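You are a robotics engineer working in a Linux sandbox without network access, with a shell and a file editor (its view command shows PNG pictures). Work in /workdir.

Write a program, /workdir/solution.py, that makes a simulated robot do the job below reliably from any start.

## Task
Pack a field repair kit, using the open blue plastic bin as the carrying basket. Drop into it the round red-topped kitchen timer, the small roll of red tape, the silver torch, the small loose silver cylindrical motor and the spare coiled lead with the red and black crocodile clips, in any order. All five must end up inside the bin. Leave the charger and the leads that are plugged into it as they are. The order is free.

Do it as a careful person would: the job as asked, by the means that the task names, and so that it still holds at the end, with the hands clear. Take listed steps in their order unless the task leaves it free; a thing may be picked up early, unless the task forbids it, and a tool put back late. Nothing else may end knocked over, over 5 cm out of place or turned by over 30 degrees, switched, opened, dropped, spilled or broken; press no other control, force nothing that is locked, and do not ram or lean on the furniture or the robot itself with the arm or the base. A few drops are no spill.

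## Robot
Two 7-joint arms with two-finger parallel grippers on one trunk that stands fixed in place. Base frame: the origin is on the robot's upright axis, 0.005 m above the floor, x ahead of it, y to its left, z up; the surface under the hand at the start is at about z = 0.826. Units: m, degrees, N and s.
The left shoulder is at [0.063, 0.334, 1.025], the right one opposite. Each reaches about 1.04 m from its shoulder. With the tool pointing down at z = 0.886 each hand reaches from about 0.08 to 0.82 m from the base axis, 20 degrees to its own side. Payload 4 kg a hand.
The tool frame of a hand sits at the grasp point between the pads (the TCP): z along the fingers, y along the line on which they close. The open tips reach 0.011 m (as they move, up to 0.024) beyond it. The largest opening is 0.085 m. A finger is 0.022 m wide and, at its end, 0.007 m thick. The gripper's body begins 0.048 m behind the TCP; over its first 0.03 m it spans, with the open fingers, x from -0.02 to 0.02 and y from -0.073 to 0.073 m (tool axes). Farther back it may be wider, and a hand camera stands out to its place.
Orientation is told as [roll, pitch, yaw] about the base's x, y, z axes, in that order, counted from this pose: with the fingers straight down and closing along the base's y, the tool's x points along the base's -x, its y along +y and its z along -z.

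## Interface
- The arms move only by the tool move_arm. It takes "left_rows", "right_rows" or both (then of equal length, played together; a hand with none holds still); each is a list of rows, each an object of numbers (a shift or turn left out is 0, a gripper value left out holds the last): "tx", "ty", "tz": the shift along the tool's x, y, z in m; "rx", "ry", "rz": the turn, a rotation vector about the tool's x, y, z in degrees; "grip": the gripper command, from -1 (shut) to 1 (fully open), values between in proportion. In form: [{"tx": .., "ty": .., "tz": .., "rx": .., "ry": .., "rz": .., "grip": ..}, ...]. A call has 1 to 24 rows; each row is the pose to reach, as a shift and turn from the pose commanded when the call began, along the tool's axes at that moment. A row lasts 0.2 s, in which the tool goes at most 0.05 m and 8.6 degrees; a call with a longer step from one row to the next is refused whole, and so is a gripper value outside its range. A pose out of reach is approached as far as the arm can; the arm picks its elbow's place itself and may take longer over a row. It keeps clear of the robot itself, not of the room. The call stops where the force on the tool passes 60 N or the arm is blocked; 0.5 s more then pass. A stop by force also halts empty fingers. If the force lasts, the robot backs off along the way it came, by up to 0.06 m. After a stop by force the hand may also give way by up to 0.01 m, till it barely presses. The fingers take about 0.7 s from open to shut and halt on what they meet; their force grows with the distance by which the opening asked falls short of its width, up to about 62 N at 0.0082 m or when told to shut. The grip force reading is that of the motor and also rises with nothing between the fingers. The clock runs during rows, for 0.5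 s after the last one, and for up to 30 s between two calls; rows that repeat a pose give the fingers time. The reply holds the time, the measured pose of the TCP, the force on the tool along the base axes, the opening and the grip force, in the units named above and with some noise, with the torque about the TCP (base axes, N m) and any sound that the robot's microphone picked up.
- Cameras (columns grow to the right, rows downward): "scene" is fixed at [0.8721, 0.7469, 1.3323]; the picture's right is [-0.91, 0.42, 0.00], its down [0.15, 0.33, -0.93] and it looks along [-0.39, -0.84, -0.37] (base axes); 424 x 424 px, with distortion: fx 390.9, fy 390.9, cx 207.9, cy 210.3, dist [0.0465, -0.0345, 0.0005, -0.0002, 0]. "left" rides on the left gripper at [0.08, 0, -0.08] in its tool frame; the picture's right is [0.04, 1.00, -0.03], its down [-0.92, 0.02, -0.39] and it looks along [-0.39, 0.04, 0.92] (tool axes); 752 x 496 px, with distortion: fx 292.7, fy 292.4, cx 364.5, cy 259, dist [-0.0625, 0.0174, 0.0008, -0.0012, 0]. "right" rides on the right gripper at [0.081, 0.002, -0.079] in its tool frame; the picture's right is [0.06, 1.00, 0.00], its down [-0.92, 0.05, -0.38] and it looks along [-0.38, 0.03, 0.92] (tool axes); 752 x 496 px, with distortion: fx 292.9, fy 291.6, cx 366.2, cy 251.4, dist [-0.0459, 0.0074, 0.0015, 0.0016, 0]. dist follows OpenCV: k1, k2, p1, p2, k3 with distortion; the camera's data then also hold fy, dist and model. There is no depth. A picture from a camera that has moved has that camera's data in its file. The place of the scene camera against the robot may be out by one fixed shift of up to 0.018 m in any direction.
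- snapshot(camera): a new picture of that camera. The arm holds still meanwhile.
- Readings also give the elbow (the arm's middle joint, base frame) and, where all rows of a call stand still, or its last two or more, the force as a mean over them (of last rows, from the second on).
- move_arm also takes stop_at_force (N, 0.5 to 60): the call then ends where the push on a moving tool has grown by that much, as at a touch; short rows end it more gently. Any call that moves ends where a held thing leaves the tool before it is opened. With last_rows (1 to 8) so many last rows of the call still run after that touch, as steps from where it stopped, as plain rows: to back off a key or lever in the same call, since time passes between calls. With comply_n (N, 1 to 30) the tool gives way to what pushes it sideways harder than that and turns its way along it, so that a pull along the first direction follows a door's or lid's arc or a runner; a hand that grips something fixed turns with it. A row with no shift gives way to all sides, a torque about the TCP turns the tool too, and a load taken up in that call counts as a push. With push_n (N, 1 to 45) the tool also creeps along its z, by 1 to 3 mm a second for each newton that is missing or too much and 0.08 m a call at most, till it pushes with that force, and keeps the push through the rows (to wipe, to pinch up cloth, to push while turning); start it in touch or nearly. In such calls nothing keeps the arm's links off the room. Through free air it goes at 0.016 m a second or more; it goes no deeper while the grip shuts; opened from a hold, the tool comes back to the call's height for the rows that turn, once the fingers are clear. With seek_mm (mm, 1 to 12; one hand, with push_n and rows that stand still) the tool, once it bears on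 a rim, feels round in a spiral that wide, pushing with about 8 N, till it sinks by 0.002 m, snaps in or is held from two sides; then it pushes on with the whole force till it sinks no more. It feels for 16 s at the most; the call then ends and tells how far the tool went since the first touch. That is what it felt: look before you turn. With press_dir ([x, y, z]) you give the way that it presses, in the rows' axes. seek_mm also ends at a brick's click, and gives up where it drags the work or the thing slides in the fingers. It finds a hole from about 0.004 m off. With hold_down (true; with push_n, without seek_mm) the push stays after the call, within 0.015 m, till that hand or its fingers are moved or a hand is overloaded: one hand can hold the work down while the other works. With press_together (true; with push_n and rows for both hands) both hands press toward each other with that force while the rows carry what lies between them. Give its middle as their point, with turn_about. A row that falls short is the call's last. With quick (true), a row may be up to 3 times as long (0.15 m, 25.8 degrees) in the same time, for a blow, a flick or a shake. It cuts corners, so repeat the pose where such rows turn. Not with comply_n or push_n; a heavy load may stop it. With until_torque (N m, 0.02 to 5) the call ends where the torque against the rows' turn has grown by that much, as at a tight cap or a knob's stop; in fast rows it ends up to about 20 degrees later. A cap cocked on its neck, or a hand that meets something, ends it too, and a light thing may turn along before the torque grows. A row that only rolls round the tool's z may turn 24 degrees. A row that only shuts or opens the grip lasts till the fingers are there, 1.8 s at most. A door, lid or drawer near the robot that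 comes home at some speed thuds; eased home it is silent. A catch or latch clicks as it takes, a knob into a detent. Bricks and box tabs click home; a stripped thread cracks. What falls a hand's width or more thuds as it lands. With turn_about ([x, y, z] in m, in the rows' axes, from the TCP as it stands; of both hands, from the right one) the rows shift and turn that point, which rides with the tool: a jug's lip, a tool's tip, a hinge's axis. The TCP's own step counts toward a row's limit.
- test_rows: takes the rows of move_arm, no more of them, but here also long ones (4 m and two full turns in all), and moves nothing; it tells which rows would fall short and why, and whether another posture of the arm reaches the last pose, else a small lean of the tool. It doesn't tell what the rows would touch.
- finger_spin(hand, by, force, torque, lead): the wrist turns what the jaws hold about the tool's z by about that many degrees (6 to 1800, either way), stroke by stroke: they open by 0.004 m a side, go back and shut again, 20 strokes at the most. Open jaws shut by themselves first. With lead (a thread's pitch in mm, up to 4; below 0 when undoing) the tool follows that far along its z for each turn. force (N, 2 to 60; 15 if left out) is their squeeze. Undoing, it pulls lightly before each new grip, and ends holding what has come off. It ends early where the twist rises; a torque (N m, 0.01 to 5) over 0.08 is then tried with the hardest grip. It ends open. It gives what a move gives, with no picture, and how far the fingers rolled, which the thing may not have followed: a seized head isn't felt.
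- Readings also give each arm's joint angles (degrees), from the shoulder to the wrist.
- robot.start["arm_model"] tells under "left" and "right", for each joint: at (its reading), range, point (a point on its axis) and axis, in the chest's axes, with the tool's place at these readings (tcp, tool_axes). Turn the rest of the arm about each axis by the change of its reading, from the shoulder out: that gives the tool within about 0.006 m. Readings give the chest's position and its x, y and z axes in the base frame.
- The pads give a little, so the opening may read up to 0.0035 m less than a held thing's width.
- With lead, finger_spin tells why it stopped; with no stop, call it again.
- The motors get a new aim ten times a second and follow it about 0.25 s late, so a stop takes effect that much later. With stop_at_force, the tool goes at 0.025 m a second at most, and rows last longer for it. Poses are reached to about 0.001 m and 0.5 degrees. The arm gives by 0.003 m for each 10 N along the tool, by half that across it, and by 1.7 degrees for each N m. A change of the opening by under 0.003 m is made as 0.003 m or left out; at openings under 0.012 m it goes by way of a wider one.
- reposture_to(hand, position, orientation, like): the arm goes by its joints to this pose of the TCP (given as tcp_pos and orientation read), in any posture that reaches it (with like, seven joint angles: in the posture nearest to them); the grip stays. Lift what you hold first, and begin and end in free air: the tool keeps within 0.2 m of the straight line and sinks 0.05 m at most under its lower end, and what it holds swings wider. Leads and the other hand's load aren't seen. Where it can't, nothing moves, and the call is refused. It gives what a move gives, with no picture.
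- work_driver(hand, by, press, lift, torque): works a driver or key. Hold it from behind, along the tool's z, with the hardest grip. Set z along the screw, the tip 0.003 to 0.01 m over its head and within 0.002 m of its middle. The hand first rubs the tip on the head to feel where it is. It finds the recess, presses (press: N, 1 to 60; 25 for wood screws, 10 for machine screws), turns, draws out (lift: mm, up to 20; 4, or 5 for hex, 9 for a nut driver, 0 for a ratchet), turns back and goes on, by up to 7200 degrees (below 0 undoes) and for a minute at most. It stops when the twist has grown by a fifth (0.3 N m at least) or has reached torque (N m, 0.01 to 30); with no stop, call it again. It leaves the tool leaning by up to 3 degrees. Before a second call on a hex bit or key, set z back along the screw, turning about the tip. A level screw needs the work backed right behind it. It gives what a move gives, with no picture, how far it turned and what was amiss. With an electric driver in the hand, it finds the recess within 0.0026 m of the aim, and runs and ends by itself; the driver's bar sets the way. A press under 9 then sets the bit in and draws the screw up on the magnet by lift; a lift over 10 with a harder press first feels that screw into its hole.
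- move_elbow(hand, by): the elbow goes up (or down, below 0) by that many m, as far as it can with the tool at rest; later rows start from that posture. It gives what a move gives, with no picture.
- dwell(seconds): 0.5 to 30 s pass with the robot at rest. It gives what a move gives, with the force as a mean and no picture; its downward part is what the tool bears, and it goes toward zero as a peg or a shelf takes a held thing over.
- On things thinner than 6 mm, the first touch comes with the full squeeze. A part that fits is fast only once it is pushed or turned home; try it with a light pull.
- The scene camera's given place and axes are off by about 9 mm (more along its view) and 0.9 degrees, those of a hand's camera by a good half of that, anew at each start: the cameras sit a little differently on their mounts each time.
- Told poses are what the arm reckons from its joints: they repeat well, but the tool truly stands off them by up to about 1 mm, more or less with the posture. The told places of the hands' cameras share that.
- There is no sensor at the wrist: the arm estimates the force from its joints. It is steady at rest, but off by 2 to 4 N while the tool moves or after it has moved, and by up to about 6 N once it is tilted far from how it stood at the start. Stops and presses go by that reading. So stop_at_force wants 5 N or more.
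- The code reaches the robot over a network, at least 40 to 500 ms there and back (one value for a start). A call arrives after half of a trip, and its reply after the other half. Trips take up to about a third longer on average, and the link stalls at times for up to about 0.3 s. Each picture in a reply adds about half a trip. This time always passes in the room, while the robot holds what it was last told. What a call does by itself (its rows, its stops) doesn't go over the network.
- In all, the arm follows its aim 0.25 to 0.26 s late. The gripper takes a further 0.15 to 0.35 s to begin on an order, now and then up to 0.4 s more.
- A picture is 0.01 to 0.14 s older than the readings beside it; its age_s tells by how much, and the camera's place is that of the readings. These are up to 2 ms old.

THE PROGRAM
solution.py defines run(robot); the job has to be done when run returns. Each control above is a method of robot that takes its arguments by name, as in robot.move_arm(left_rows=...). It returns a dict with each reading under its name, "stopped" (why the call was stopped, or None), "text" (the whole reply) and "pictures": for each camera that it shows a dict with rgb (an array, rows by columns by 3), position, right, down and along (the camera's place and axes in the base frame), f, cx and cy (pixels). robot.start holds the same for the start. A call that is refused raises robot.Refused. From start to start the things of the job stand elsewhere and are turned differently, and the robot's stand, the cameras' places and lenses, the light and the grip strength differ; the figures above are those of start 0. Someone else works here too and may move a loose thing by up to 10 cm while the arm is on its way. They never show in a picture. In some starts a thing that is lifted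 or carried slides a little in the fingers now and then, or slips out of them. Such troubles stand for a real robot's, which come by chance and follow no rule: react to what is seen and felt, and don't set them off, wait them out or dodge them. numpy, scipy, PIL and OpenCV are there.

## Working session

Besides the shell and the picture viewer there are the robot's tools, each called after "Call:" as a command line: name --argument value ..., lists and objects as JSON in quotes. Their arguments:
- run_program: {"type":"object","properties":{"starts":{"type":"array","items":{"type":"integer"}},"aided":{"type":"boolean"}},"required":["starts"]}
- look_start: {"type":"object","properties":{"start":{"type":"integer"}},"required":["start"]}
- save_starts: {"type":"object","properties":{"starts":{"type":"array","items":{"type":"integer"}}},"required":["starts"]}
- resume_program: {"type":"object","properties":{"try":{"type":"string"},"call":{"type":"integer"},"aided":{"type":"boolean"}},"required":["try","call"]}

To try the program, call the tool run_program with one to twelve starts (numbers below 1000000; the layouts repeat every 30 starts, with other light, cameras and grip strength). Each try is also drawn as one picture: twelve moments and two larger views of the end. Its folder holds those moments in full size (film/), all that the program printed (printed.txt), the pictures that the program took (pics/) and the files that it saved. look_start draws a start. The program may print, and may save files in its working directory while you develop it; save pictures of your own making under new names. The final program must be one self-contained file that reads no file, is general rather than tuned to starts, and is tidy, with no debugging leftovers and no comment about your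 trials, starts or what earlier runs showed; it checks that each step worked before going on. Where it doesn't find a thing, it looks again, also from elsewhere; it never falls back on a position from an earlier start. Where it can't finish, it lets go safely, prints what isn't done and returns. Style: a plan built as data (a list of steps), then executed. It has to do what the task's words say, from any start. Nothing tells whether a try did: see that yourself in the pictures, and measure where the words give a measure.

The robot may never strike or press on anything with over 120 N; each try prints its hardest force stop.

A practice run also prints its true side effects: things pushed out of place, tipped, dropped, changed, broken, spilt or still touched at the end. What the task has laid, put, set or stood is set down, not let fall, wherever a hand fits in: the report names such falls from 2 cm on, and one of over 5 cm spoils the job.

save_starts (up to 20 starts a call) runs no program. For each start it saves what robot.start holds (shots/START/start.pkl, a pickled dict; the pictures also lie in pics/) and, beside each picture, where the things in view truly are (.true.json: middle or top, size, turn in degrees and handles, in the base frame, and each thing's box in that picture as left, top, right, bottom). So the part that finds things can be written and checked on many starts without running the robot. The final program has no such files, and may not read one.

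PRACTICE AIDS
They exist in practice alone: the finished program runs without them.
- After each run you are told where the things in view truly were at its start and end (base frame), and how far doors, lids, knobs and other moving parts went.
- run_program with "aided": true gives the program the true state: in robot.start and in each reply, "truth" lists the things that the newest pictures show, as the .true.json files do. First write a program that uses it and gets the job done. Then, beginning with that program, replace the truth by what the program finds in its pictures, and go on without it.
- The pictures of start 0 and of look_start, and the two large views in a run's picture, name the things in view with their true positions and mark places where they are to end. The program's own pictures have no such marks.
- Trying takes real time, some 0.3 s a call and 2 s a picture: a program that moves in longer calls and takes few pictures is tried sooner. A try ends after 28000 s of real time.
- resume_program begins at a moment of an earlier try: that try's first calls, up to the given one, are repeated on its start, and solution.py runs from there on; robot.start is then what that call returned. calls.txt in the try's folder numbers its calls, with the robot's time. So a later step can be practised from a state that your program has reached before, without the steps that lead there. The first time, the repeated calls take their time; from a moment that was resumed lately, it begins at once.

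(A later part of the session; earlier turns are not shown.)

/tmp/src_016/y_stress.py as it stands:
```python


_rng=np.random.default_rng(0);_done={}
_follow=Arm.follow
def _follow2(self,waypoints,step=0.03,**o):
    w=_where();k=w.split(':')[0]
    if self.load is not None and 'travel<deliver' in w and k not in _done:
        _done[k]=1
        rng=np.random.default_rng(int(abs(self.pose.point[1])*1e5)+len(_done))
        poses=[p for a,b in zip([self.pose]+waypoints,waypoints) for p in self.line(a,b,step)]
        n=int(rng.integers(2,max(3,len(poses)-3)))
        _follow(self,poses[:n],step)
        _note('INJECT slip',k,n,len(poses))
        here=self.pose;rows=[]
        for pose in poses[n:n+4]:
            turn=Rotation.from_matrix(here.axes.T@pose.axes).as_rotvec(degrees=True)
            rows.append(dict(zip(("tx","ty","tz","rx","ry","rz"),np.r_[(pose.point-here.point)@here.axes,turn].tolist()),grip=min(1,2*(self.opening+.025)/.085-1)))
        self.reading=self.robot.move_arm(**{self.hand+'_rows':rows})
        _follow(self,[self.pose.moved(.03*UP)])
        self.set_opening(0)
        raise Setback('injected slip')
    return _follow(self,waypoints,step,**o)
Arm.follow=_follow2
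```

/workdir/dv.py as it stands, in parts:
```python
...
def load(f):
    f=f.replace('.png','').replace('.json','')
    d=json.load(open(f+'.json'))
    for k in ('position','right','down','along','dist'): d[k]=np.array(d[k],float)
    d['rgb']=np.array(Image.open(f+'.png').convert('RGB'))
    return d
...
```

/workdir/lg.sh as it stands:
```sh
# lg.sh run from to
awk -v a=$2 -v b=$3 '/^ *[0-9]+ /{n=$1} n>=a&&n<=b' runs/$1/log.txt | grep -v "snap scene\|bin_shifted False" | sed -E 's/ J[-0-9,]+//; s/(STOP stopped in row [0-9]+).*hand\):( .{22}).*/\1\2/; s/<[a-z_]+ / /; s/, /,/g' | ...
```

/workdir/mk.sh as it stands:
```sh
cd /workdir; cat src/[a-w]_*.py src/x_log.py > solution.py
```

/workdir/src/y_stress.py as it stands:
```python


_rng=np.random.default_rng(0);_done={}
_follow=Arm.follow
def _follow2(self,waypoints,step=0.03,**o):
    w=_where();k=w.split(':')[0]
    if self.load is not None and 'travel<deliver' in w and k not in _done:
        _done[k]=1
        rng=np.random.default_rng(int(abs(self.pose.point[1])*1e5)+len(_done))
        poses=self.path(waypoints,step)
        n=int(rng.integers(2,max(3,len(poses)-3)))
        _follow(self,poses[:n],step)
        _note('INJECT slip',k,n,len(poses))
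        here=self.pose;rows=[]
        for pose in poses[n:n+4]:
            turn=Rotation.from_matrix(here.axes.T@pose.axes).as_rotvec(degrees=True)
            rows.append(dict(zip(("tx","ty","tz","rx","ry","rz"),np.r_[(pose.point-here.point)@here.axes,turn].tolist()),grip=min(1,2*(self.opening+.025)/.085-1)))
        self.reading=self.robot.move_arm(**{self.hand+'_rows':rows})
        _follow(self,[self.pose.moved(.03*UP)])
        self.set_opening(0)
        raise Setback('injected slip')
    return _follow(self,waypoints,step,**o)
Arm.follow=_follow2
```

View /tmp/m.png

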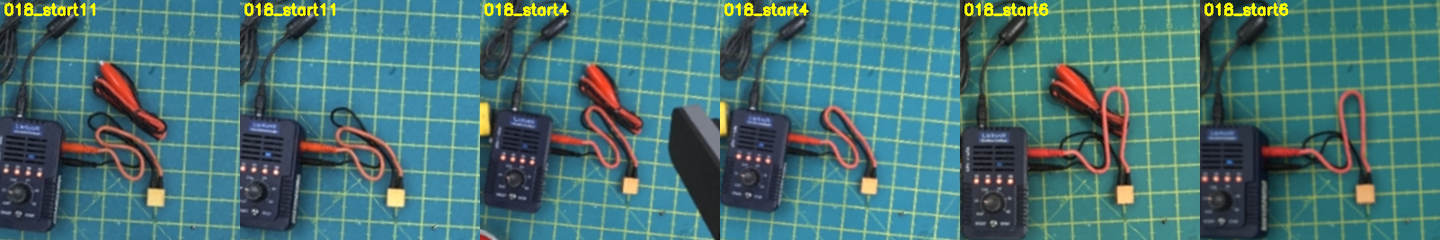

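```bash
cd /workdir; grep -n " J-\?1[3-7][0-9]" runs/018_start6/log.txt | cut -c1-130 | head -30; python - <<'EOF'
import pickle
s=pickle.load(open('/workdir/shots/0/start.pkl','rb'));print(s['arm_model']['left']['range']);print(s.keys())
EOF
```

```text
363:213 move right motor:travel<look_at<examine J135,-56,67,102,47,87,17 t467 p[0.426, -0.205, 1.028] o0.0851 g0 F[-1.2, -1.9, 0.4
364:214 move right motor:travel<look_at<examine J135,-58,70,107,50,83,16 t469 p[0.426, -0.205, 0.99] o0.0851 g0 F[-0.1, 0.5, 0.4] 
371:216 move right motor:make_room<pick<pack J135,-58,70,107,50,83,16 t473 p[0.426, -0.205, 0.99] o0.0363 g0 F[-0.1, 0.4, 0.4] 
373:218 move right motor:travel<make_room<pick J159,-29,103,93,28,81,-50 t482 p[0.406, -0.119, 1.038] o0.0363 g0 F[-0.6, -0.7, -0.
374:219 move right motor:travel<make_room<pick J160,-31,105,99,32,73,-53 t485 p[0.406, -0.12, 0.99] o0.0363 g0 F[-0.4, 0.3, 0.8] 
377:221 move right motor:make_room<pick<pack J170,-34,108,95,33,75,-58 t488 p[0.4, -0.074, 0.99] o0.0363 g1 F[-1.0, -1.9, -0.2] 
383:222 move right motor:make_room<pick<pack J168,-33,108,96,32,75,-57 t490 p[0.401, -0.081, 0.99] o0.0363 g0 F[-1.0, 0.5, -1.0] 
384:223 move right motor:free_hand<settle J167,-31,105,90,30,82,-55 t492 p[0.4, -0.081, 1.036] o0.0363 g0 F[-0.1, 0.7, -2.3] 
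385:224 move right motor:free_hand<settle J167,-31,105,90,30,82,-55 t494 p[0.4, -0.081, 1.037] o0.0851 g0 F[-0.5, 0.8, -2.0] 
396:231 move right motor:travel<look_at<examine J130,-45,73,115,46,69,-13 t515 p[0.402, -0.191, 0.99] o0.0851 g0 F[-0.6, 1.2, 0.8]
403:233 move right motor:approach<pick<pack J130,-45,73,115,46,69,-13 t518 p[0.402, -0.191, 0.99] o0.0451 g1 F[-0.7, 1.2, 0.8] 
405:235 move right motor:travel<approach<pick J146,-38,97,89,23,80,-60 t527 p[0.437, -0.144, 1.044] o0.0451 g0 F[0.5, 0.4, -1.1] 
406:236 move right motor:travel<approach<pick J148,-46,105,103,32,62,-64 t533 p[0.438, -0.144, 0.92] o0.0451 g0 F[0.0, -0.4, -0.5]
409:238 move right motor:approach<pick<pack J150,-48,107,105,35,59,-65 t535 p[0.437, -0.144, 0.892] o0.0451 g0 F[0.1, 0.7, -1.0] 
412:240 move right motor:pick<pack J149,-47,107,105,35,58,-65 t537 p[0.437, -0.144, 0.893] o0.0237 g97 F[-0.4, 0.3, -1.2] 
413:241 move right motor:pick<pack J148,-45,105,103,32,62,-64 t540 p[0.437, -0.145, 0.92] o0.0237 g96 F[-0.6, 0.0, -2.3] 
418:243 move right motor:travel<deliver<_deliver2 J174,-32,106,86,29,76,-80 t546 p[0.397, -0.002, 1.048] o0.0237 g97 F[0.6, -0.6, 
422:245 move right motor:deliver<_deliver2<pack J175,-41,107,99,42,63,-90 t552 p[0.397, -0.003, 0.938] o0.0237 g96 F[-0.9, 1.0, 0.
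426:247 move right motor:free_hand<let_go<deliver J175,-41,107,99,42,63,-89 t554 p[0.397, -0.003, 0.938] o0.0355 g0 F[-0.6, 0.9, 0
428:248 move right motor:free_hand<let_go<deliver J173,-36,100,87,34,77,-83 t556 p[0.397, -0.003, 1.04] o0.0355 g0 F[-0.3, 0.4, -1
429:249 move right motor:free_hand<let_go<deliver J173,-36,100,87,34,77,-83 t558 p[0.397, -0.003, 1.04] o0.0851 g0 F[-0.4, 0.3, -1
432:252 move right motor:travel<look_at<measure_bin J136,-7,85,93,9,73,-8 t568 p[0.346, -0.053, 1.126] o0.0851 g0 F[0.2, -0.9, -0.
462:280 move right :sweep<review J130,-29,100,72,37,81,-22 t609 p[0.591, -0.35, 1.16] o0.0851 g0 F[-0.7, 2.6, 1.4] 
464:282 move right :sweep<review J156,-30,116,65,40,91,-58 t611 p[0.589, -0.27, 1.142] o0.0851 g0 F[-0.5, 0.8, 0.6] 
466:284 move right :sweep<review J171,-37,124,52,38,101,-87 t613 p[0.59, -0.21, 1.122] o0.0851 g0 F[-0.8, -1.4, -0.5] 
468:286 move right :sweep<review J149,-30,107,89,58,49,-46 t617 p[0.67, -0.17, 1.121] o0.0851 g0 F[2.0, 3.1, 1.0] 
470:288 move right :sweep<review J156,-40,98,68,46,76,-14 t619 p[0.63, -0.13, 1.131] o0.0851 g0 F[0.8, 0.8, 0.3] 
472:290 move right :sweep<review J166,-46,97,54,47,99,14 t621 p[0.59, -0.13, 1.122] o0.0851 g0 F[1.3, 0.8, 0.6] 
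474:292 move right :sweep<review J165,-46,91,59,47,105,34 t623 p[0.531, -0.13, 1.122] o0.0851 g0 F[-0.1, 0.5, -1.2] 
[[-175.0, 175.0], [-126.0, 126.0], [-175.0, 175.0], [2.0, 145.0], [-175.0, 175.0], [-117.0, 117.0], [-175.0, 175.0]]
dict_keys(['stopped', 'text', 't', 'left_tcp_pos', 'left_orientation', 'left_force', 'left_moment', 'left_opening', 'left_gripper_force', 'left_joint angles', 'left_elbow', 'right_tcp_pos', 'right_orientation', 'right_force', 'right_moment', 'right_opening', 'right_gripper_force', 'right_joint angles', 'right_elbow', 'chest position', 'chest axes', 'pictures', 'arm_model'])
```

```bash
cd /workdir; sh mk.sh; cat src/y_stress.py >> solution.py; python -c "import solution"
```

```text
(no output)
```

Call:
run_program --starts '[36,8,13,15,19]' --aided true

```text
start 36: the program crashed; ended at 273 s after 127 calls; force stops 0; side effects: none; picture: runs/019_start36/film.png
truly, at the start (base frame, m): crocodile clip lead middle [0.824, -0.002, 0.87], turned -87.0 degrees; parts bin middle [0.396, -0.051, 0.925], turned 99.0 degrees; torch middle [0.482, 0.261, 0.884], turned -81.0 degrees; kitchen timer middle [0.594, 0.231, 0.881], turned 7.0 degrees; insulating tape middle [0.642, -0.36, 0.873], turned 38.0 degrees; spare flywheel motor middle [0.58, -0.042, 0.871], turned -8.0 degrees; timer dial middle [0.594, 0.231, 0.913], turned to 0.0 degrees (shut 0.0, open 355.0)
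truly, at the end (base frame, m): crocodile clip lead middle [0.824, -0.002, 0.87], turned -87.0 degrees; parts bin middle [0.398, -0.057, 0.925], turned 96.0 degrees; kitchen timer middle [0.374, 0.055, 0.892], turned -85.0 degrees; insulating tape middle [0.642, -0.36, 0.873], turned 38.0 degrees; spare flywheel motor middle [0.58, -0.042, 0.871], turned -8.0 degrees; timer dial middle [0.342, 0.052, 0.892], turned to 0.6 degrees (shut 0.0, open 355.0); charge current dial middle [0.719, 0.092, 0.897], turned to 50.0 degrees (shut 0.0, open 250.0); balance charger middle [0.739, 0.092, 0.877], turned -90.0 degrees; charge lead connector middle [0.737, -0.038, 0.867], turned -88.0 degrees; black charge wire middle [0.774, -0.003, 0.865]; yellow pack main plug middle [0.663, 0.265, 0.867], turned 74.0 degrees; red charge wire middle [0.787, -0.02, 0.874]; yellow pack black wire middle [0.719, 0.239, 0.868]; yellow battery pack middle [0.773, 0.169, 0.873], turned -77.0 degrees; yellow pack red wire middle [0.722, 0.242, 0.868]; yellow pack black balance wire middle [0.73, 0.233, 0.864]
truly, parts that move: timer dial turns from 0 (shut) to 355 (open) degrees: 0 at the start, 0 to 0.6 on the way, 0.6 at the end; rev button slides from 0 (shut) to 2 (open) mm: -0 at the start, -0 to -0 on the way, -0 at the end; right flywheel turns from 0 (shut) to 360 (open) degrees: 0 at the start, 0 to 0 on the way, 0 at the end; left flywheel turns from 0 (shut) to 360 (open) degrees: 0 at the start, 0 to 0 on the way, 0 at the end; charger start button slides from 0 (shut) to 2 (open) mm: -0 at the start, -0 to -0 on the way, -0 at the end; charge current dial turns from 0 (shut) to 250 (open) degrees: 50 at the start, 50 to 50 on the way, 50 at the end; cell button slides from 0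 (shut) to 2 (open) mm: -0 at the start, -0 to -0 on the way, -0 at the end; upper feed lip turns from 0 (shut) to 10 (open) degrees: -0 at the start, -0 to -0 on the way, -0 at the end
pack torch - the fingers no longer hold it
pack torch - it left the hand and is not in the bin
pack torch - the fingers no longer hold it
pack torch - it left the hand and is not in the bin
Traceback (most recent call last):
  File "solution.py", line 1658, in run
    _R.append(_Rob(robot));_run(_R[0])
                           ~~~~^^^^^^^
  File "solution.py", line 1588, in run
    if not attempt(job, step) and step.vital:
           ~~~~~~~^^^^^^^^^^^
  File "solution.py", line 1578, in attempt
    getattr(job, step.action)(*arguments)
    ~~~~~~~~~~~~~~~~~~~~~~~~~^^^^^^^^^^^^
  File "solution.py", line 1541, in pack
    actions[item.state](item)
    ~~~~~~~~~~~~~~~~~~~^^^^^^
  File "solution.py", line 1450, in deliver
    self.travel(arm, over_rim(arm, pose, scene.bin))
    ~~~~~~~~~~~^^^^^^^^^^^^^^^^^^^^^^^^^^^^^^^^^^^^^
  File "solution.py", line 1298, in travel
    arm.go(route)
    ~~~~~~^^^^^^^
  File "solution.py", line 1007, in go
    stopped = self.follow(waypoints, step, **options)
  File "solution.py", line 1677, in _follow2
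    _follow(self,[self.pose.moved(.03*UP)])
    ~~~~~~~^^^^^^^^^^^^^^^^^^^^^^^^^^^^^^^^
TypeError: Arm.follow() missing 1 required positional argument: 'step'

start 8: the program crashed; ended at 151 s after 65 calls; force stops 0; side effects: none; picture: runs/019_start8/film.png
truly, at the start (base frame, m): crocodile clip lead middle [0.75, 0.009, 0.761], turned -88.0 degrees; parts bin middle [0.382, -0.086, 0.808], turned 164.0 degrees; torch middle [0.316, 0.167, 0.773], turned 175.0 degrees; kitchen timer middle [0.529, 0.229, 0.771], turned 85.0 degrees; insulating tape middle [0.539, -0.321, 0.763], turned -58.0 degrees; spare flywheel motor middle [0.536, -0.113, 0.762], turned 84.0 degrees; timer dial middle [0.529, 0.229, 0.8], turned to 0.0 degrees (shut 0.0, open 355.0); charge current dial middle [0.658, 0.094, 0.785], turned to 50.0 degrees (shut 0.0, open 250.0); yellow pack main plug middle [0.611, 0.248, 0.759], turned 73.0 degrees; yellow pack black wire middle [0.661, 0.224, 0.76]; balance charger middle [0.676, 0.093, 0.768], turned -91.0 degrees; yellow pack red wire middle [0.663, 0.227, 0.76]; yellow pack black balance wire middle [0.67, 0.219, 0.756]; yellow pack white balance wire middle [0.674, 0.219, 0.756]; yellow pack balance plug middle [0.664, 0.255, 0.757], turned 6.0 degrees; yellow pack red balance wire middle [0.675, 0.22, 0.756]
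truly, at the end (base frame, m): crocodile clip lead middle [0.75, 0.009, 0.761], turned -88.0 degrees; parts bin middle [0.383, -0.089, 0.808], turned 164.0 degrees; torch middle [0.326, 0.175, 0.773], turned -167.0 degrees; kitchen timer middle [0.529, 0.229, 0.771], turned 85.0 degrees; insulating tape middle [0.539, -0.321, 0.763], turned -58.0 degrees; spare flywheel motor middle [0.536, -0.113, 0.762], turned 84.0 degrees; timer dial middle [0.529, 0.229, 0.8], turned to 0.0 degrees (shut 0.0, open 355.0); charge current dial middle [0.658, 0.094, 0.785], turned to 50.0 degrees (shut 0.0, open 250.0); charge lead connector middle [0.672, -0.022, 0.759], turned -88.0 degrees; dart magazine middle [0.643, -0.19, 0.765], turned -94.0 degrees; balance charger middle [0.676, 0.093, 0.768], turned -91.0 degrees; red charge wire middle [0.706, 0.008, 0.76]; black charge wire middle [0.712, 0.013, 0.757]; yellow pack main plug middle [0.611, 0.248, 0.759], turned 73.0 degrees; magazine follower middle [0.689, -0.193, 0.765], slid to -0.0 (shut 0.0, open 0.063); upper feed lip middle [0.704, -0.194, 0.773], turned to -0.0 degrees (shut 0.0, open 10.0)
truly, parts that move: timer dial turns from 0 (shut) to 355 (open) degrees: 0 at the start, 0 to 0 on the way, 0 at the end; charge current dial turns from 0 (shut) to 250 (open) degrees: 50 at the start, 50 to 50 on the way, 50 at the end; rev button slides from 0 (shut) to 1 (open) mm: -0 at the start, -0 to -0 on the way, -0 at the end; right flywheel turns from 0 (shut) to 360 (open) degrees: 0 at the start, 0 to 0 on the way, 0 at the end; left flywheel turns from 0 (shut) to 360 (open) degrees: 0 at the start, 0 to 0 on the way, 0 at the end; charger start button slides from 0 (shut) to 1 (open) mm: -0 at the start,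 -0 to -0 on the way, -0 at the end; cell button slides from 0 (shut) to 1 (open) mm: -0 at the start, -0 to -0 on the way, -0 at the end; red crocodile clip turns from 0 (shut) to 16 (open) degrees: -0 at the start, -0 to -0 on the way, -0 at the end
Traceback (most recent call last):
  File "solution.py", line 1658, in run
    _R.append(_Rob(robot));_run(_R[0])
                           ~~~~^^^^^^^
  File "solution.py", line 1588, in run
    if not attempt(job, step) and step.vital:
           ~~~~~~~^^^^^^^^^^^
  File "solution.py", line 1578, in attempt
    getattr(job, step.action)(*arguments)
    ~~~~~~~~~~~~~~~~~~~~~~~~~^^^^^^^^^^^^
  File "solution.py", line 1541, in pack
    actions[item.state](item)
    ~~~~~~~~~~~~~~~~~~~^^^^^^
  File "solution.py", line 1450, in deliver
    self.travel(arm, over_rim(arm, pose, scene.bin))
    ~~~~~~~~~~~^^^^^^^^^^^^^^^^^^^^^^^^^^^^^^^^^^^^^
  File "solution.py", line 1298, in travel
    arm.go(route)
    ~~~~~~^^^^^^^
  File "solution.py", line 1007, in go
    stopped = self.follow(waypoints, step, **options)
  File "solution.py", line 1677, in _follow2
    _follow(self,[self.pose.moved(.03*UP)])
    ~~~~~~~^^^^^^^^^^^^^^^^^^^^^^^^^^^^^^^^
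TypeError: Arm.follow() missing 1 required positional argument: 'step'

start 13: the program crashed; ended at 158 s after 65 calls; force stops 0; side effects: none; picture: runs/019_start13/film.png
truly, at the start (base frame, m): crocodile clip lead middle [0.787, -0.127, 0.772], turned -95.0 degrees; parts bin middle [0.376, -0.19, 0.824], turned 15.0 degrees; torch middle [0.349, 0.086, 0.784], turned 43.0 degrees; kitchen timer middle [0.592, 0.149, 0.782], turned 130.0 degrees; insulating tape middle [0.609, -0.43, 0.774], turned -123.0 degrees; spare flywheel motor middle [0.637, -0.145, 0.773], turned 172.0 degrees; timer dial middle [0.592, 0.149, 0.811], turned to 0.0 degrees (shut 0.0, open 355.0); yellow pack main plug middle [0.676, 0.128, 0.77], turned 66.0 degrees; charge current dial middle [0.705, -0.032, 0.796], turned to 50.0 degrees (shut 0.0, open 250.0); yellow pack black wire middle [0.723, 0.098, 0.771]; marker pen middle [0.617, 0.309, 0.774], turned -83.0 degrees; yellow pack red wire middle [0.726, 0.101, 0.771]
truly, at the end (base frame, m): crocodile clip lead middle [0.787, -0.127, 0.772], turned -95.0 degrees; parts bin middle [0.377, -0.19, 0.824], turned 12.0 degrees; torch middle [0.392, -0.21, 0.785], turned 78.0 degrees; kitchen timer middle [0.592, 0.149, 0.782], turned 130.0 degrees; insulating tape middle [0.609, -0.43, 0.774], turned -123.0 degrees; spare flywheel motor middle [0.637, -0.145, 0.773], turned 172.0 degrees; dart magazine middle [0.658, -0.313, 0.776], turned -100.0 degrees; charge lead connector middle [0.706, -0.149, 0.77], turned -95.0 degrees; charge current dial middle [0.705, -0.032, 0.796], turned to 50.0 degrees (shut 0.0, open 250.0); magazine follower middle [0.703, -0.322, 0.776], slid to -0.0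 (shut 0.0, open 0.063); rev button middle [0.568, -0.602, 0.792], slid to -0.0 (shut 0.0, open 0.001); upper feed lip middle [0.718, -0.324, 0.784], turned to -0.0 degrees (shut 0.0, open 10.0); black banana plug middle [0.733, -0.073, 0.778], turned -8.0 degrees; red charge wire middle [0.741, -0.124, 0.771]; lower feed lip middle [0.718, -0.324, 0.768], turned to -0.0 degrees (shut 0.0, open 10.0); right flywheel middle [0.617, -0.591, 0.809], turned to 0.0 degrees (shut 0.0, open 360.0)
truly, parts that move: timer dial turns from 0 (shut) to 355 (open) degrees: 0 at the start, 0 to 0 on the way, 0 at the end; charge current dial turns from 0 (shut) to 250 (open) degrees: 50 at the start, 50 to 50 on the way, 50 at the end; rev button slides from 0 (shut) to 1 (open) mm: -0 at the start, -0 to -0 on the way, -0 at the end; right flywheel turns from 0 (shut) to 360 (open) degrees: 0 at the start, 0 to 0 on the way, 0 at the end; left flywheel turns from 0 (shut) to 360 (open) degrees: 0 at the start, 0 to 0 on the way, 0 at the end; cell button slides from 0 (shut) to 1 (open) mm: -0 at the start, -0 to -0 on the way, -0 at the end; charger start button slides from 0 (shut) to 1 (open) mm: -0 at the start, -0 to -0 on the way, -0 at the end; magazine follower slides from 0 (shut) to 63 (open) mm: -0 at the start, -0 to -0 on the way, -0 at the end
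Traceback (most recent call last):
  File "solution.py", line 1658, in run
    _R.append(_Rob(robot));_run(_R[0])
                           ~~~~^^^^^^^
  File "solution.py", line 1588, in run
    if not attempt(job, step) and step.vital:
           ~~~~~~~^^^^^^^^^^^
  File "solution.py", line 1578, in attempt
    getattr(job, step.action)(*arguments)
    ~~~~~~~~~~~~~~~~~~~~~~~~~^^^^^^^^^^^^
  File "solution.py", line 1541, in pack
    actions[item.state](item)
    ~~~~~~~~~~~~~~~~~~~^^^^^^
  File "solution.py", line 1450, in deliver
    self.travel(arm, over_rim(arm, pose, scene.bin))
    ~~~~~~~~~~~^^^^^^^^^^^^^^^^^^^^^^^^^^^^^^^^^^^^^
  File "solution.py", line 1298, in travel
    arm.go(route)
    ~~~~~~^^^^^^^
  File "solution.py", line 1007, in go
    stopped = self.follow(waypoints, step, **options)
  File "solution.py", line 1677, in _follow2
    _follow(self,[self.pose.moved(.03*UP)])
    ~~~~~~~^^^^^^^^^^^^^^^^^^^^^^^^^^^^^^^^
TypeError: Arm.follow() missing 1 required positional argument: 'step'

start 15: the program crashed; ended at 156 s after 65 calls; force stops 0; side effects: none; picture: runs/019_start15/film.png
truly, at the start (base frame, m): crocodile clip lead middle [0.891, -0.04, 0.877], turned -91.0 degrees; parts bin middle [0.409, -0.059, 0.931], turned 10.0 degrees; torch middle [0.504, 0.37, 0.889], turned 95.0 degrees; kitchen timer middle [0.661, 0.251, 0.889], turned 66.0 degrees; insulating tape middle [0.629, -0.258, 0.88], turned -140.0 degrees; spare flywheel motor middle [0.716, -0.081, 0.879], turned -161.0 degrees; timer dial middle [0.661, 0.251, 0.921], turned to 0.0 degrees (shut 0.0, open 355.0)
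truly, at the end (base frame, m): crocodile clip lead middle [0.891, -0.04, 0.877], turned -91.0 degrees; parts bin middle [0.409, -0.059, 0.931], turned 10.0 degrees; torch middle [0.448, 0.097, 0.889], turned -13.0 degrees; kitchen timer middle [0.661, 0.251, 0.889], turned 66.0 degrees; insulating tape middle [0.629, -0.258, 0.88], turned -140.0 degrees; spare flywheel motor middle [0.716, -0.081, 0.879], turned -161.0 degrees; timer dial middle [0.661, 0.251, 0.921], turned to 0.0 degrees (shut 0.0, open 355.0); charge current dial middle [0.791, 0.06, 0.904], turned to 50.0 degrees (shut 0.0, open 250.0); charge lead connector middle [0.801, -0.071, 0.875], turned -91.0 degrees; balance charger middle [0.811, 0.059, 0.885], turned -94.0 degrees; black banana plug middle [0.825, 0.016, 0.884], turned -4.0 degrees; yellow pack main plug middle [0.744, 0.238, 0.875], turned 70.0 degrees; red banana plug middle [0.84, 0.015, 0.884], turned -4.0 degrees; rev button middle [0.684, -0.593, 0.9], slid to -0.0 (shut 0.0, open 0.002); red charge wire middle [0.838, -0.041, 0.876]
truly, parts that move: timer dial turns from 0 (shut) to 355 (open) degrees: 0 at the start, 0 to 0 on the way, 0 at the end; rev button slides from 0 (shut) to 2 (open) mm: -0 at the start, -0 to -0 on the way, -0 at the end; cell button slides from 0 (shut) to 2 (open) mm: -0 at the start, -0 to -0 on the way, -0 at the end; charger start button slides from 0 (shut) to 2 (open) mm: -0 at the start, -0 to -0 on the way, -0 at the end; charge current dial turns from 0 (shut) to 250 (open) degrees: 50 at the start, 50 to 50 on the way, 50 at the end; magazine follower slides from 0 (shut) to 71 (open) mm: -0 at the start, -0 to -0 on the way, -0 at the end; upper feed lip turns from 0 (shut) to 10 (open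) degrees: -0 at the start, -0 to -0 on the way, -0 at the end; left flywheel turns from 0 (shut) to 360 (open) degrees: 0 at the start, 0 to 0 on the way, 0 at the end
Traceback (most recent call last):
  File "solution.py", line 1658, in run
    _R.append(_Rob(robot));_run(_R[0])
                           ~~~~^^^^^^^
  File "solution.py", line 1588, in run
    if not attempt(job, step) and step.vital:
           ~~~~~~~^^^^^^^^^^^
  File "solution.py", line 1578, in attempt
    getattr(job, step.action)(*arguments)
    ~~~~~~~~~~~~~~~~~~~~~~~~~^^^^^^^^^^^^
  File "solution.py", line 1541, in pack
    actions[item.state](item)
    ~~~~~~~~~~~~~~~~~~~^^^^^^
  File "solution.py", line 1450, in deliver
    self.travel(arm, over_rim(arm, pose, scene.bin))
    ~~~~~~~~~~~^^^^^^^^^^^^^^^^^^^^^^^^^^^^^^^^^^^^^
  File "solution.py", line 1298, in travel
    arm.go(route)
    ~~~~~~^^^^^^^
  File "solution.py", line 1007, in go
    stopped = self.follow(waypoints, step, **options)
  File "solution.py", line 1677, in _follow2
    _follow(self,[self.pose.moved(.03*UP)])
    ~~~~~~~^^^^^^^^^^^^^^^^^^^^^^^^^^^^^^^^
TypeError: Arm.follow() missing 1 required positional argument: 'step'

start 19: the program crashed; ended at 142 s after 64 calls; force stops 0; side effects: none; picture: runs/019_start19/film.png
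truly, at the start (base frame, m): crocodile clip lead middle [0.739, 0.158, 0.787], turned -84.0 degrees; parts bin middle [0.319, 0.116, 0.834], turned -167.0 degrees; torch middle [0.26, 0.393, 0.8], turned 105.0 degrees; kitchen timer middle [0.498, 0.366, 0.797], turned -99.0 degrees; insulating tape middle [0.574, -0.177, 0.789], turned -103.0 degrees; spare flywheel motor middle [0.608, 0.149, 0.787], turned -76.0 degrees; timer dial middle [0.498, 0.366, 0.826], turned to 0.0 degrees (shut 0.0, open 355.0); marker pen middle [0.483, 0.556, 0.789], turned -72.0 degrees; yellow pack main plug middle [0.578, 0.389, 0.784], turned 77.0 degrees; dart magazine middle [0.648, -0.052, 0.79], turned -89.0 degrees; cell button middle [0.587, 0.563, 0.796], slid to -0.0 (shut 0.0, open 0.001); yellow pack balance plug middle [0.631, 0.4, 0.782], turned 11.0 degrees; cell checker middle [0.597, 0.579, 0.788], turned -78.0 degrees; yellow pack black wire middle [0.631, 0.369, 0.785]; yellow pack red wire middle [0.633, 0.372, 0.785]; yellow pack black balance wire middle [0.641, 0.364, 0.781]
truly, at the end (base frame, m): crocodile clip lead middle [0.739, 0.158, 0.787], turned -84.0 degrees; parts bin middle [0.319, 0.116, 0.834], turned -167.0 degrees; torch middle [0.301, 0.307, 0.798], turned 70.0 degrees; kitchen timer middle [0.498, 0.366, 0.797], turned -99.0 degrees; insulating tape middle [0.574, -0.177, 0.789], turned -103.0 degrees; spare flywheel motor middle [0.608, 0.149, 0.787], turned -76.0 degrees; timer dial middle [0.498, 0.366, 0.826], turned to 0.0 degrees (shut 0.0, open 355.0); yellow pack main plug middle [0.578, 0.389, 0.784], turned 77.0 degrees; marker pen middle [0.483, 0.556, 0.789], turned -72.0 degrees; yellow pack black wire middle [0.631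, 0.369, 0.785]; charge current dial middle [0.639, 0.236, 0.811], turned to 50.0 degrees (shut 0.0, open 250.0); yellow pack red wire middle [0.633, 0.372, 0.785]; yellow pack balance plug middle [0.631, 0.4, 0.782], turned 11.0 degrees; balance charger middle [0.657, 0.237, 0.793], turned -87.0 degrees; cell button middle [0.587, 0.563, 0.796], slid to -0.0 (shut 0.0, open 0.001); yellow battery pack middle [0.683, 0.308, 0.789], turned -74.0 degrees
truly, parts that move: timer dial turns from 0 (shut) to 355 (open) degrees: 0 at the start, 0 to 0 on the way, 0 at the end; cell button slides from 0 (shut) to 1 (open) mm: -0 at the start, -0 to -0 on the way, -0 at the end; upper feed lip turns from 0 (shut) to 10 (open) degrees: -0 at the start, -0 to -0 on the way, -0 at the end; charge current dial turns from 0 (shut) to 250 (open) degrees: 50 at the start, 50 to 50 on the way, 50 at the end; charger start button slides from 0 (shut) to 1 (open) mm: -0 at the start, -0 to -0 on the way, -0 at the end; red crocodile clip turns from 0 (shut) to 16 (open) degrees: -0 at the start, -0 to -0 on the way, -0 at the end; black crocodile clip turns from 0 (shut) to 16 (open) degrees: -0 at the start, -0 to -0 on the way, -0 at the end; magazine follower slides from 0 (shut) to 64 (open) mm: -0 at the start, -0 to -0 on the way, -0 at the end
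Traceback (most recent call last):
  File "solution.py", line 1658, in run
    _R.append(_Rob(robot));_run(_R[0])
                           ~~~~^^^^^^^
  File "solution.py", line 1588, in run
    if not attempt(job, step) and step.vital:
           ~~~~~~~^^^^^^^^^^^
  File "solution.py", line 1578, in attempt
    getattr(job, step.action)(*arguments)
    ~~~~~~~~~~~~~~~~~~~~~~~~~^^^^^^^^^^^^
  File "solution.py", line 1541, in pack
    actions[item.state](item)
    ~~~~~~~~~~~~~~~~~~~^^^^^^
  File "solution.py", line 1450, in deliver
    self.travel(arm, over_rim(arm, pose, scene.bin))
    ~~~~~~~~~~~^^^^^^^^^^^^^^^^^^^^^^^^^^^^^^^^^^^^^
  File "solution.py", line 1298, in travel
    arm.go(route)
    ~~~~~~^^^^^^^
  File "solution.py", line 1007, in go
    stopped = self.follow(waypoints, step, **options)
  File "solution.py", line 1677, in _follow2
    _follow(self,[self.pose.moved(.03*UP)])
    ~~~~~~~^^^^^^^^^^^^^^^^^^^^^^^^^^^^^^^^
TypeError: Arm.follow() missing 1 required positional argument: 'step'
```

```bash
cd /workdir; sed -i 's/_follow(self,\[self.pose.moved(.03\*UP)\])/_follow(self,[self.pose.moved(.03*UP)],.03)/' src/y_stress.py; sh lg.sh 019_start36 55 95 | grep -v "snap\|sightings\|strays\|find_"
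```

```text
 55 move left torch:approach<pick t134 p[0.426,0.267,1.081] o0.0552 g0 F[2.6,-0.4,-1.9] 
 56 move left torch:travel<approach t138 p[0.482,0.256,0.959] o0.0552 g0 F[2.2,-0.1,-1.3] 
 57 move left torch:travel<approach t139 p[0.482,0.256,0.951] o0.0552 g0 F[2.7,-0.5,-0.6] 
    # still_there True 0.81 0.79 seen 1.00 bench 0.04
 59 move left torch:approach<pick t143 p[0.483,0.255,0.889] o0.0552 g0 F[1.4,-1.4,0.2] 
    # still_there True 0.81 0.69 seen 0.74 bench 0.03
 61 move left torch:pick t145 p[0.483,0.255,0.889] o0.0336 g81 F[1.7,-1.2,0.4] 
 62 move left torch:pick t148 p[0.482,0.255,0.916] o0.0280 g81 F[1.4,-1.0,-2.8] 
    # plan_release ([0.404,-0.079,0.909] h-1 t20 l-24)
 64 move left torch:travel<deliver t152 p[0.472,0.211,0.949] o0.0000 g39 F[1.6,0.1,-0.9] STOP stopped in row 6 the held thing left th
        ~ torch [0.468,0.218,0.884] yaw-69.0 tilt0
 65 move left torch:settle t153 p[0.472,0.211,0.949] o0.0000 g59 F[1.8,0.3,-0.9] 
 66 move left torch:free_hand<let_go t154 p[0.472,0.211,0.949] o0.0120 g0 F[1.8,0.3,-0.7] 
 67 move left torch:free_hand<let_go t156 p[0.472,0.211,0.949] o0.0120 g0 F[1.7,0.3,-0.5] 
 68 move left torch:free_hand<let_go t158 p[0.472,0.211,0.949] o0.0851 g0 F[1.6,0.1,-0.8] 
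    # plan_grasp left ([0.471,0.21,0.888] h-81 t10 l0) w0.033 o0.055 c0.2 
    # plan_grasp right ([0.472,0.206,0.888] h99 t10 l0) w0.033 o0.055 c0.1 
 70 move left torch:travel<look_at t162 p[0.415,0.229,1.082] o0.0851 g0 F[2.9,1.9,0.3] 
    # plan_grasp left ([0.47,0.213,0.888] h-69 t10 l0) w0.033 o0.055 c0.2 
    # plan_grasp right ([0.472,0.208,0.888] h111 t10 l0) w0.033 o0.055 c0.2 
    # plan_grasp left ([0.47,0.213,0.888] h-69 t10 l0) w0.033 o0.055 c0.2 
 72 move left torch:approach<pick t165 p[0.415,0.229,1.082] o0.0552 g0 F[2.8,2.2,0.0] 
 73 move left torch:travel<approach t168 p[0.469,0.212,0.959] o0.0552 g0 F[1.5,1.0,-0.5] 
 74 move left torch:travel<approach t170 p[0.47,0.213,0.951] o0.0552 g0 F[1.6,0.3,0.3] 
    # still_there True 0.81 0.80 seen 1.00 bench 0.06
 76 move left torch:approach<pick t174 p[0.47,0.213,0.889] o0.0552 g0 F[1.1,1.9,-0.8] 
    # still_there True 0.81 0.73 seen 0.74 bench 0.03
 78 move left torch:pick t176 p[0.47,0.213,0.889] o0.0336 g77 F[0.3,2.5,-0.3] 
 79 move left torch:pick t178 p[0.47,0.213,0.916] o0.0336 g78 F[1.3,2.0,-3.4] 
        ~ torch [0.468,0.217,0.912] yaw-69.0 tilt0
    # plan_release ([0.404,-0.075,0.908] h9 t0 l-24)
 81 move left torch:travel<deliver t183 p[0.432,0.046,1.051] o0.0000 g42 F[0.8,-1.0,-1.2] STOP stopped in row 14 the held thing left th
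        ~ parts bin [0.398,-0.057,0.925] yaw96.0 tilt0
        ~ torch [0.453,0.077,0.884] yaw-2.0 tilt36
 82 move left torch:settle t185 p[0.432,0.046,1.051] o0.0000 g65 F[0.6,-1.1,-1.2] 
 83 move left torch:free_hand<let_go t186 p[0.432,0.046,1.051] o0.0120 g0 F[0.9,-0.7,-1.2] 
 84 move left torch:free_hand<let_go t188 p[0.432,0.046,1.051] o0.0120 g0 F[0.7,-1.1,-1.2] 
 85 move left torch:free_hand<let_go t190 p[0.432,0.046,1.051] o0.0851 g0 F[0.9,-1.3,-1.2] 
 87 move left torch:travel<look_at t193 p[0.357,-0.007,1.127] o0.0851 g0 F[2.0,-0.4,-1.0] 
    # plan_grasp left ([0.416,0.08,0.889] h-69 t30 l0) w0.033 o0.055 c4.8 
    # plan_grasp right ([0.416,0.08,0.889] h-69 t30 l0) w0.033 o0.055 c5.6 
 90 move left torch:travel<look_at t196 p[0.384,0.081,1.082] o0.0851 g0 F[3.5,-1.4,0.7] 
    # plan_grasp left ([0.452,0.084,0.896] h-4 t25 l-18) w0.029 o0.051 c10.4 
    # plan_grasp right ([0.452,0.084,0.896] h-4 t25 l-18) w0.029 o0.051 c10.5 
 92 move left torch:travel<look_at t200 p[0.419,0.11,1.069] o0.0851 g0 F[0.9,-0.8,-1.8] 
    # plan_grasp left ([0.452,0.085,0.896] h-5 t20 l-18) w0.029 o0.051 c9.9 
    # plan_grasp right ([0.452,0.085,0.896] h-5 t20 l-18) w0.029 o0.051 c10.0 
    # plan_grasp left ([0.452,0.085,0.896] h-5 t20 l-18) w0.029 o0.051 c9.9 
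 94 move left torch:approach<pick t204 p[0.419,0.109,1.069] o0.0512 g0 F[1.0,-0.9,-1.7] 
 95 move left torch:travel<approach t207 p[0.452,0.085,1.046] o0.0512 g0 F[1.7,-2.1,-1.0] 
```

```bash
cd /workdir; sh mk.sh; cat src/y_stress.py >> solution.py; python -c "import solution"; tail -6 solution.py
```

```text
        self.reading=self.robot.move_arm(**{self.hand+'_rows':rows})
        _follow(self,[self.pose.moved(.03*UP)],.03)
        self.set_opening(0)
        raise Setback('injected slip')
    return _follow(self,waypoints,step,**o)
Arm.follow=_follow2
```

Call:
run_program --starts '[36,8,13,15]' --aided true

```text
start 36: the program ran to its end; ended at 1664 s after 794 calls; force stops 0; side effects: none; picture: runs/020_start36/film.png
truly, at the start (base frame, m): crocodile clip lead middle [0.824, -0.002, 0.87], turned -87.0 degrees; parts bin middle [0.396, -0.051, 0.925], turned 99.0 degrees; torch middle [0.482, 0.261, 0.884], turned -81.0 degrees; kitchen timer middle [0.594, 0.231, 0.881], turned 7.0 degrees; insulating tape middle [0.642, -0.36, 0.873], turned 38.0 degrees; spare flywheel motor middle [0.58, -0.042, 0.871], turned -8.0 degrees; timer dial middle [0.594, 0.231, 0.913], turned to 0.0 degrees (shut 0.0, open 355.0)
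truly, at the end (base frame, m): crocodile clip lead middle [0.783, 0.009, 0.877], turned -84.0 degrees; parts bin middle [0.4, -0.11, 0.925], turned 103.0 degrees; torch middle [0.398, -0.118, 0.885], turned 39.0 degrees; kitchen timer middle [0.318, -0.1, 0.911], turned -86.0 degrees; marker pen middle [0.57, 0.457, 0.872], turned -75.0 degrees; rev button middle [0.651, -0.561, 0.892], slid to -0.0 (shut 0.0, open 0.002); right flywheel middle [0.703, -0.542, 0.91], turned to 0.0 degrees (shut 0.0, open 360.0); left flywheel middle [0.702, -0.499, 0.91], turned to 0.0 degrees (shut 0.0, open 360.0)
truly, parts that move: timer dial turns from 0 (shut) to 355 (open) degrees: 0 at the start, 0 to 0.2 on the way, 0 at the end; rev button slides from 0 (shut) to 2 (open) mm: -0 at the start, -0 to -0 on the way, -0 at the end; right flywheel turns from 0 (shut) to 360 (open) degrees: 0 at the start, 0 to 0 on the way, 0 at the end; left flywheel turns from 0 (shut) to 360 (open) degrees: 0 at the start, 0 to 0 on the way, 0 at the end; charger start button slides from 0 (shut) to 2 (open) mm: -0 at the start, -0 to -0 on the way, -0 at the end; charge current dial turns from 0 (shut) to 250 (open) degrees: 50 at the start, 50 to 50 on the way, 50 at the end; cell button slides from 0 (shut) to 2 (open) mm: -0 at the start, -0 to -0 on the way, -0 at the end; upper feed lip turns from 0 (shut) to 10 (open) degrees: -0 at the start, -0 to -0 on the way, -0 at the end
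pack torch - injected slip
pack torch - it left the hand and is not in the bin
pack timer - injected slip
pack tape - injected slip
pack lead - injected slip
pack lead - it left the hand and is not in the bin
pack lead - it was not found within reach
pack lead - it was not found within reach
pack lead - it was not found within reach
pack lead - it was not found within reach
pack lead - it was not found within reach
pack motor - injected slip
pack motor - it left the hand and is not in the bin
pack motor - it is no longer seen at its place
pack tape - stopped in row 7 (right hand): the held thing left the tool; the commanded pose is now the measured one
pack tape - it left the hand and is not in the bin
pack lead - it was not found within reach
pack lead - it was not found within reach
pack lead - it was not found within reach
Not done, not in the bin: lead.

start 8: the program ran to its end; ended at 603 s after 317 calls; force stops 0; side effects: none; picture: runs/020_start8/film.png
truly, at the start (base frame, m): crocodile clip lead middle [0.75, 0.009, 0.761], turned -88.0 degrees; parts bin middle [0.382, -0.086, 0.808], turned 164.0 degrees; torch middle [0.316, 0.167, 0.773], turned 175.0 degrees; kitchen timer middle [0.529, 0.229, 0.771], turned 85.0 degrees; insulating tape middle [0.539, -0.321, 0.763], turned -58.0 degrees; spare flywheel motor middle [0.536, -0.113, 0.762], turned 84.0 degrees; timer dial middle [0.529, 0.229, 0.8], turned to 0.0 degrees (shut 0.0, open 355.0); charge current dial middle [0.658, 0.094, 0.785], turned to 50.0 degrees (shut 0.0, open 250.0); yellow pack main plug middle [0.611, 0.248, 0.759], turned 73.0 degrees; yellow pack black wire middle [0.661, 0.224, 0.76]; balance charger middle [0.676, 0.093, 0.768], turned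 -91.0 degrees; yellow pack red wire middle [0.663, 0.227, 0.76]; yellow pack black balance wire middle [0.67, 0.219, 0.756]; yellow pack white balance wire middle [0.674, 0.219, 0.756]; yellow pack balance plug middle [0.664, 0.255, 0.757], turned 6.0 degrees; yellow pack red balance wire middle [0.675, 0.22, 0.756]
truly, at the end (base frame, m): crocodile clip lead middle [0.304, -0.214, 0.767], turned -40.0 degrees; parts bin middle [0.346, -0.142, 0.808], turned 163.0 degrees; torch middle [0.361, -0.136, 0.77], turned -138.0 degrees; kitchen timer middle [0.339, -0.086, 0.772], turned 98.0 degrees; insulating tape middle [0.366, -0.198, 0.764], turned -93.0 degrees; spare flywheel motor middle [0.402, -0.137, 0.763], turned -104.0 degrees; rev button middle [0.588, -0.485, 0.781], slid to -0.0 (shut 0.0, open 0.001); marker pen middle [0.531, 0.42, 0.763], turned -76.0 degrees; right flywheel middle [0.635, -0.469, 0.798], turned to 0.0 degrees (shut 0.0, open 360.0); left flywheel middle [0.634, -0.431, 0.798], turned to 0.0 degrees (shut 0.0, open 360.0)
truly, parts that move: timer dial turns from 0 (shut) to 355 (open) degrees: 0 at the start, 0 to 0.3 on the way, 0.3 at the end; charge current dial turns from 0 (shut) to 250 (open) degrees: 50 at the start, 50 to 50 on the way, 50 at the end; rev button slides from 0 (shut) to 1 (open) mm: -0 at the start, -0 to -0 on the way, -0 at the end; right flywheel turns from 0 (shut) to 360 (open) degrees: 0 at the start, 0 to 0 on the way, 0 at the end; left flywheel turns from 0 (shut) to 360 (open) degrees: 0 at the start, 0 to 0 on the way, 0 at the end; charger start button slides from 0 (shut) to 1 (open) mm: -0 at the start, -0 to -0 on the way, -0 at the end; cell button slides from 0 (shut) to 1 (open) mm: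 -0 at the start, -0 to -0 on the way, -0 at the end; red crocodile clip turns from 0 (shut) to 16 (open) degrees: -0 at the start, -0 to -0 on the way, -0 at the end
pack torch - injected slip
pack torch - it left the hand and is not in the bin
pack timer - injected slip
pack timer - it left the hand and is not in the bin
pack tape - injected slip
pack tape - it left the hand and is not in the bin
pack lead - injected slip
pack lead - it left the hand and is not in the bin
pack motor - injected slip
All five things are in the bin.

start 13: the program ran to its end; ended at 710 s after 358 calls; force stops 0; side effects: none; picture: runs/020_start13/film.png
truly, at the start (base frame, m): crocodile clip lead middle [0.787, -0.127, 0.772], turned -95.0 degrees; parts bin middle [0.376, -0.19, 0.824], turned 15.0 degrees; torch middle [0.349, 0.086, 0.784], turned 43.0 degrees; kitchen timer middle [0.592, 0.149, 0.782], turned 130.0 degrees; insulating tape middle [0.609, -0.43, 0.774], turned -123.0 degrees; spare flywheel motor middle [0.637, -0.145, 0.773], turned 172.0 degrees; timer dial middle [0.592, 0.149, 0.811], turned to 0.0 degrees (shut 0.0, open 355.0); yellow pack main plug middle [0.676, 0.128, 0.77], turned 66.0 degrees; charge current dial middle [0.705, -0.032, 0.796], turned to 50.0 degrees (shut 0.0, open 250.0); yellow pack black wire middle [0.723, 0.098, 0.771]; marker pen middle [0.617, 0.309, 0.774], turned -83.0 degrees; yellow pack red wire middle [0.726, 0.101, 0.771]
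truly, at the end (base frame, m): crocodile clip lead middle [0.358, -0.149, 0.8], turned -63.0 degrees; parts bin middle [0.376, -0.19, 0.824], turned 15.0 degrees; torch middle [0.368, -0.198, 0.787], turned 130.0 degrees; kitchen timer middle [0.394, -0.156, 0.783], turned -155.0 degrees; insulating tape middle [0.367, -0.26, 0.775], turned -93.0 degrees; spare flywheel motor middle [0.426, -0.207, 0.774], turned 13.0 degrees; rev button middle [0.568, -0.602, 0.792], slid to -0.0 (shut 0.0, open 0.001); right flywheel middle [0.617, -0.591, 0.809], turned to 0.0 degrees (shut 0.0, open 360.0); left flywheel middle [0.62, -0.553, 0.809], turned to 0.0 degrees (shut 0.0, open 360.0)
truly, parts that move: timer dial turns from 0 (shut) to 355 (open) degrees: 0 at the start, 0 to 0.1 on the way, 0.1 at the end; charge current dial turns from 0 (shut) to 250 (open) degrees: 50 at the start, 50 to 50 on the way, 50 at the end; rev button slides from 0 (shut) to 1 (open) mm: -0 at the start, -0 to -0 on the way, -0 at the end; right flywheel turns from 0 (shut) to 360 (open) degrees: 0 at the start, 0 to 0 on the way, 0 at the end; left flywheel turns from 0 (shut) to 360 (open) degrees: 0 at the start, 0 to 0 on the way, 0 at the end; cell button slides from 0 (shut) to 1 (open) mm: -0 at the start, -0 to -0 on the way, -0 at the end; charger start button slides from 0 (shut) to 1 (open) mm: -0 at the start, -0 to -0 on the way, -0 at the end; magazine follower slides from 0 (shut) to 63 (open) mm: -0 at the start, -0 to -0 on the way, -0 at the end
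pack torch - the fingers no longer hold it
pack torch - it left the hand and is not in the bin
pack torch - injected slip
pack torch - it left the hand and is not in the bin
pack timer - it is no longer seen at its place
pack timer - the fingers no longer hold it
pack timer - it left the hand and is not in the bin
pack tape - injected slip
pack tape - it left the hand and is not in the bin
pack lead - injected slip
pack lead - it left the hand and is not in the bin
pack motor - injected slip
pack motor - it left the hand and is not in the bin
pack motor - it is no longer seen at its place
All five things are in the bin.

start 15: the program ran to its end; ended at 750 s after 365 calls; force stops 0; side effects: parts bin was pushed out of place; picture: runs/020_start15/film.png
truly, at the start (base frame, m): crocodile clip lead middle [0.891, -0.04, 0.877], turned -91.0 degrees; parts bin middle [0.409, -0.059, 0.931], turned 10.0 degrees; torch middle [0.504, 0.37, 0.889], turned 95.0 degrees; kitchen timer middle [0.661, 0.251, 0.889], turned 66.0 degrees; insulating tape middle [0.629, -0.258, 0.88], turned -140.0 degrees; spare flywheel motor middle [0.716, -0.081, 0.879], turned -161.0 degrees; timer dial middle [0.661, 0.251, 0.921], turned to 0.0 degrees (shut 0.0, open 355.0)
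truly, at the end (base frame, m): crocodile clip lead middle [0.391, -0.076, 0.907], turned 63.0 degrees; parts bin middle [0.421, -0.131, 0.931], turned 10.0 degrees; torch middle [0.421, -0.129, 0.886], turned -50.0 degrees; kitchen timer middle [0.398, -0.185, 0.889], turned -52.0 degrees; insulating tape middle [0.447, -0.081, 0.881], turned -121.0 degrees; spare flywheel motor middle [0.476, -0.124, 0.88], turned -107.0 degrees; rev button middle [0.684, -0.593, 0.9], slid to -0.0 (shut 0.0, open 0.002)
truly, parts that move: timer dial turns from 0 (shut) to 355 (open) degrees: 0 at the start, 0 to 0.1 on the way, 0 at the end; rev button slides from 0 (shut) to 2 (open) mm: -0 at the start, -0 to -0 on the way, -0 at the end; cell button slides from 0 (shut) to 2 (open) mm: -0 at the start, -0 to -0 on the way, -0 at the end; charger start button slides from 0 (shut) to 2 (open) mm: -0 at the start, -0 to -0 on the way, -0 at the end; charge current dial turns from 0 (shut) to 250 (open) degrees: 50 at the start, 50 to 50 on the way, 50 at the end; magazine follower slides from 0 (shut) to 71 (open) mm: -0 at the start, -0 to -0 on the way, -0 at the end; upper feed lip turns from 0 (shut) to 10 (open) degrees: -0 at the start, -0 to -0 on the way, -0 at the end; left flywheel turns from 0 (shut) to 360 (open) degrees: 0 at the start, 0 to 0 on the way, 0 at the end
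pack torch - injected slip
pack torch - it left the hand and is not in the bin
pack timer - injected slip
pack timer - it left the hand and is not in the bin
pack tape - injected slip
pack tape - it left the hand and is not in the bin
pack lead - injected slip
pack lead - it left the hand and is not in the bin
pack lead - the fingers no longer hold it
pack lead - it left the hand and is not in the bin
pack motor - injected slip
pack motor - it left the hand and is not in the bin
All five things are in the bin.
```

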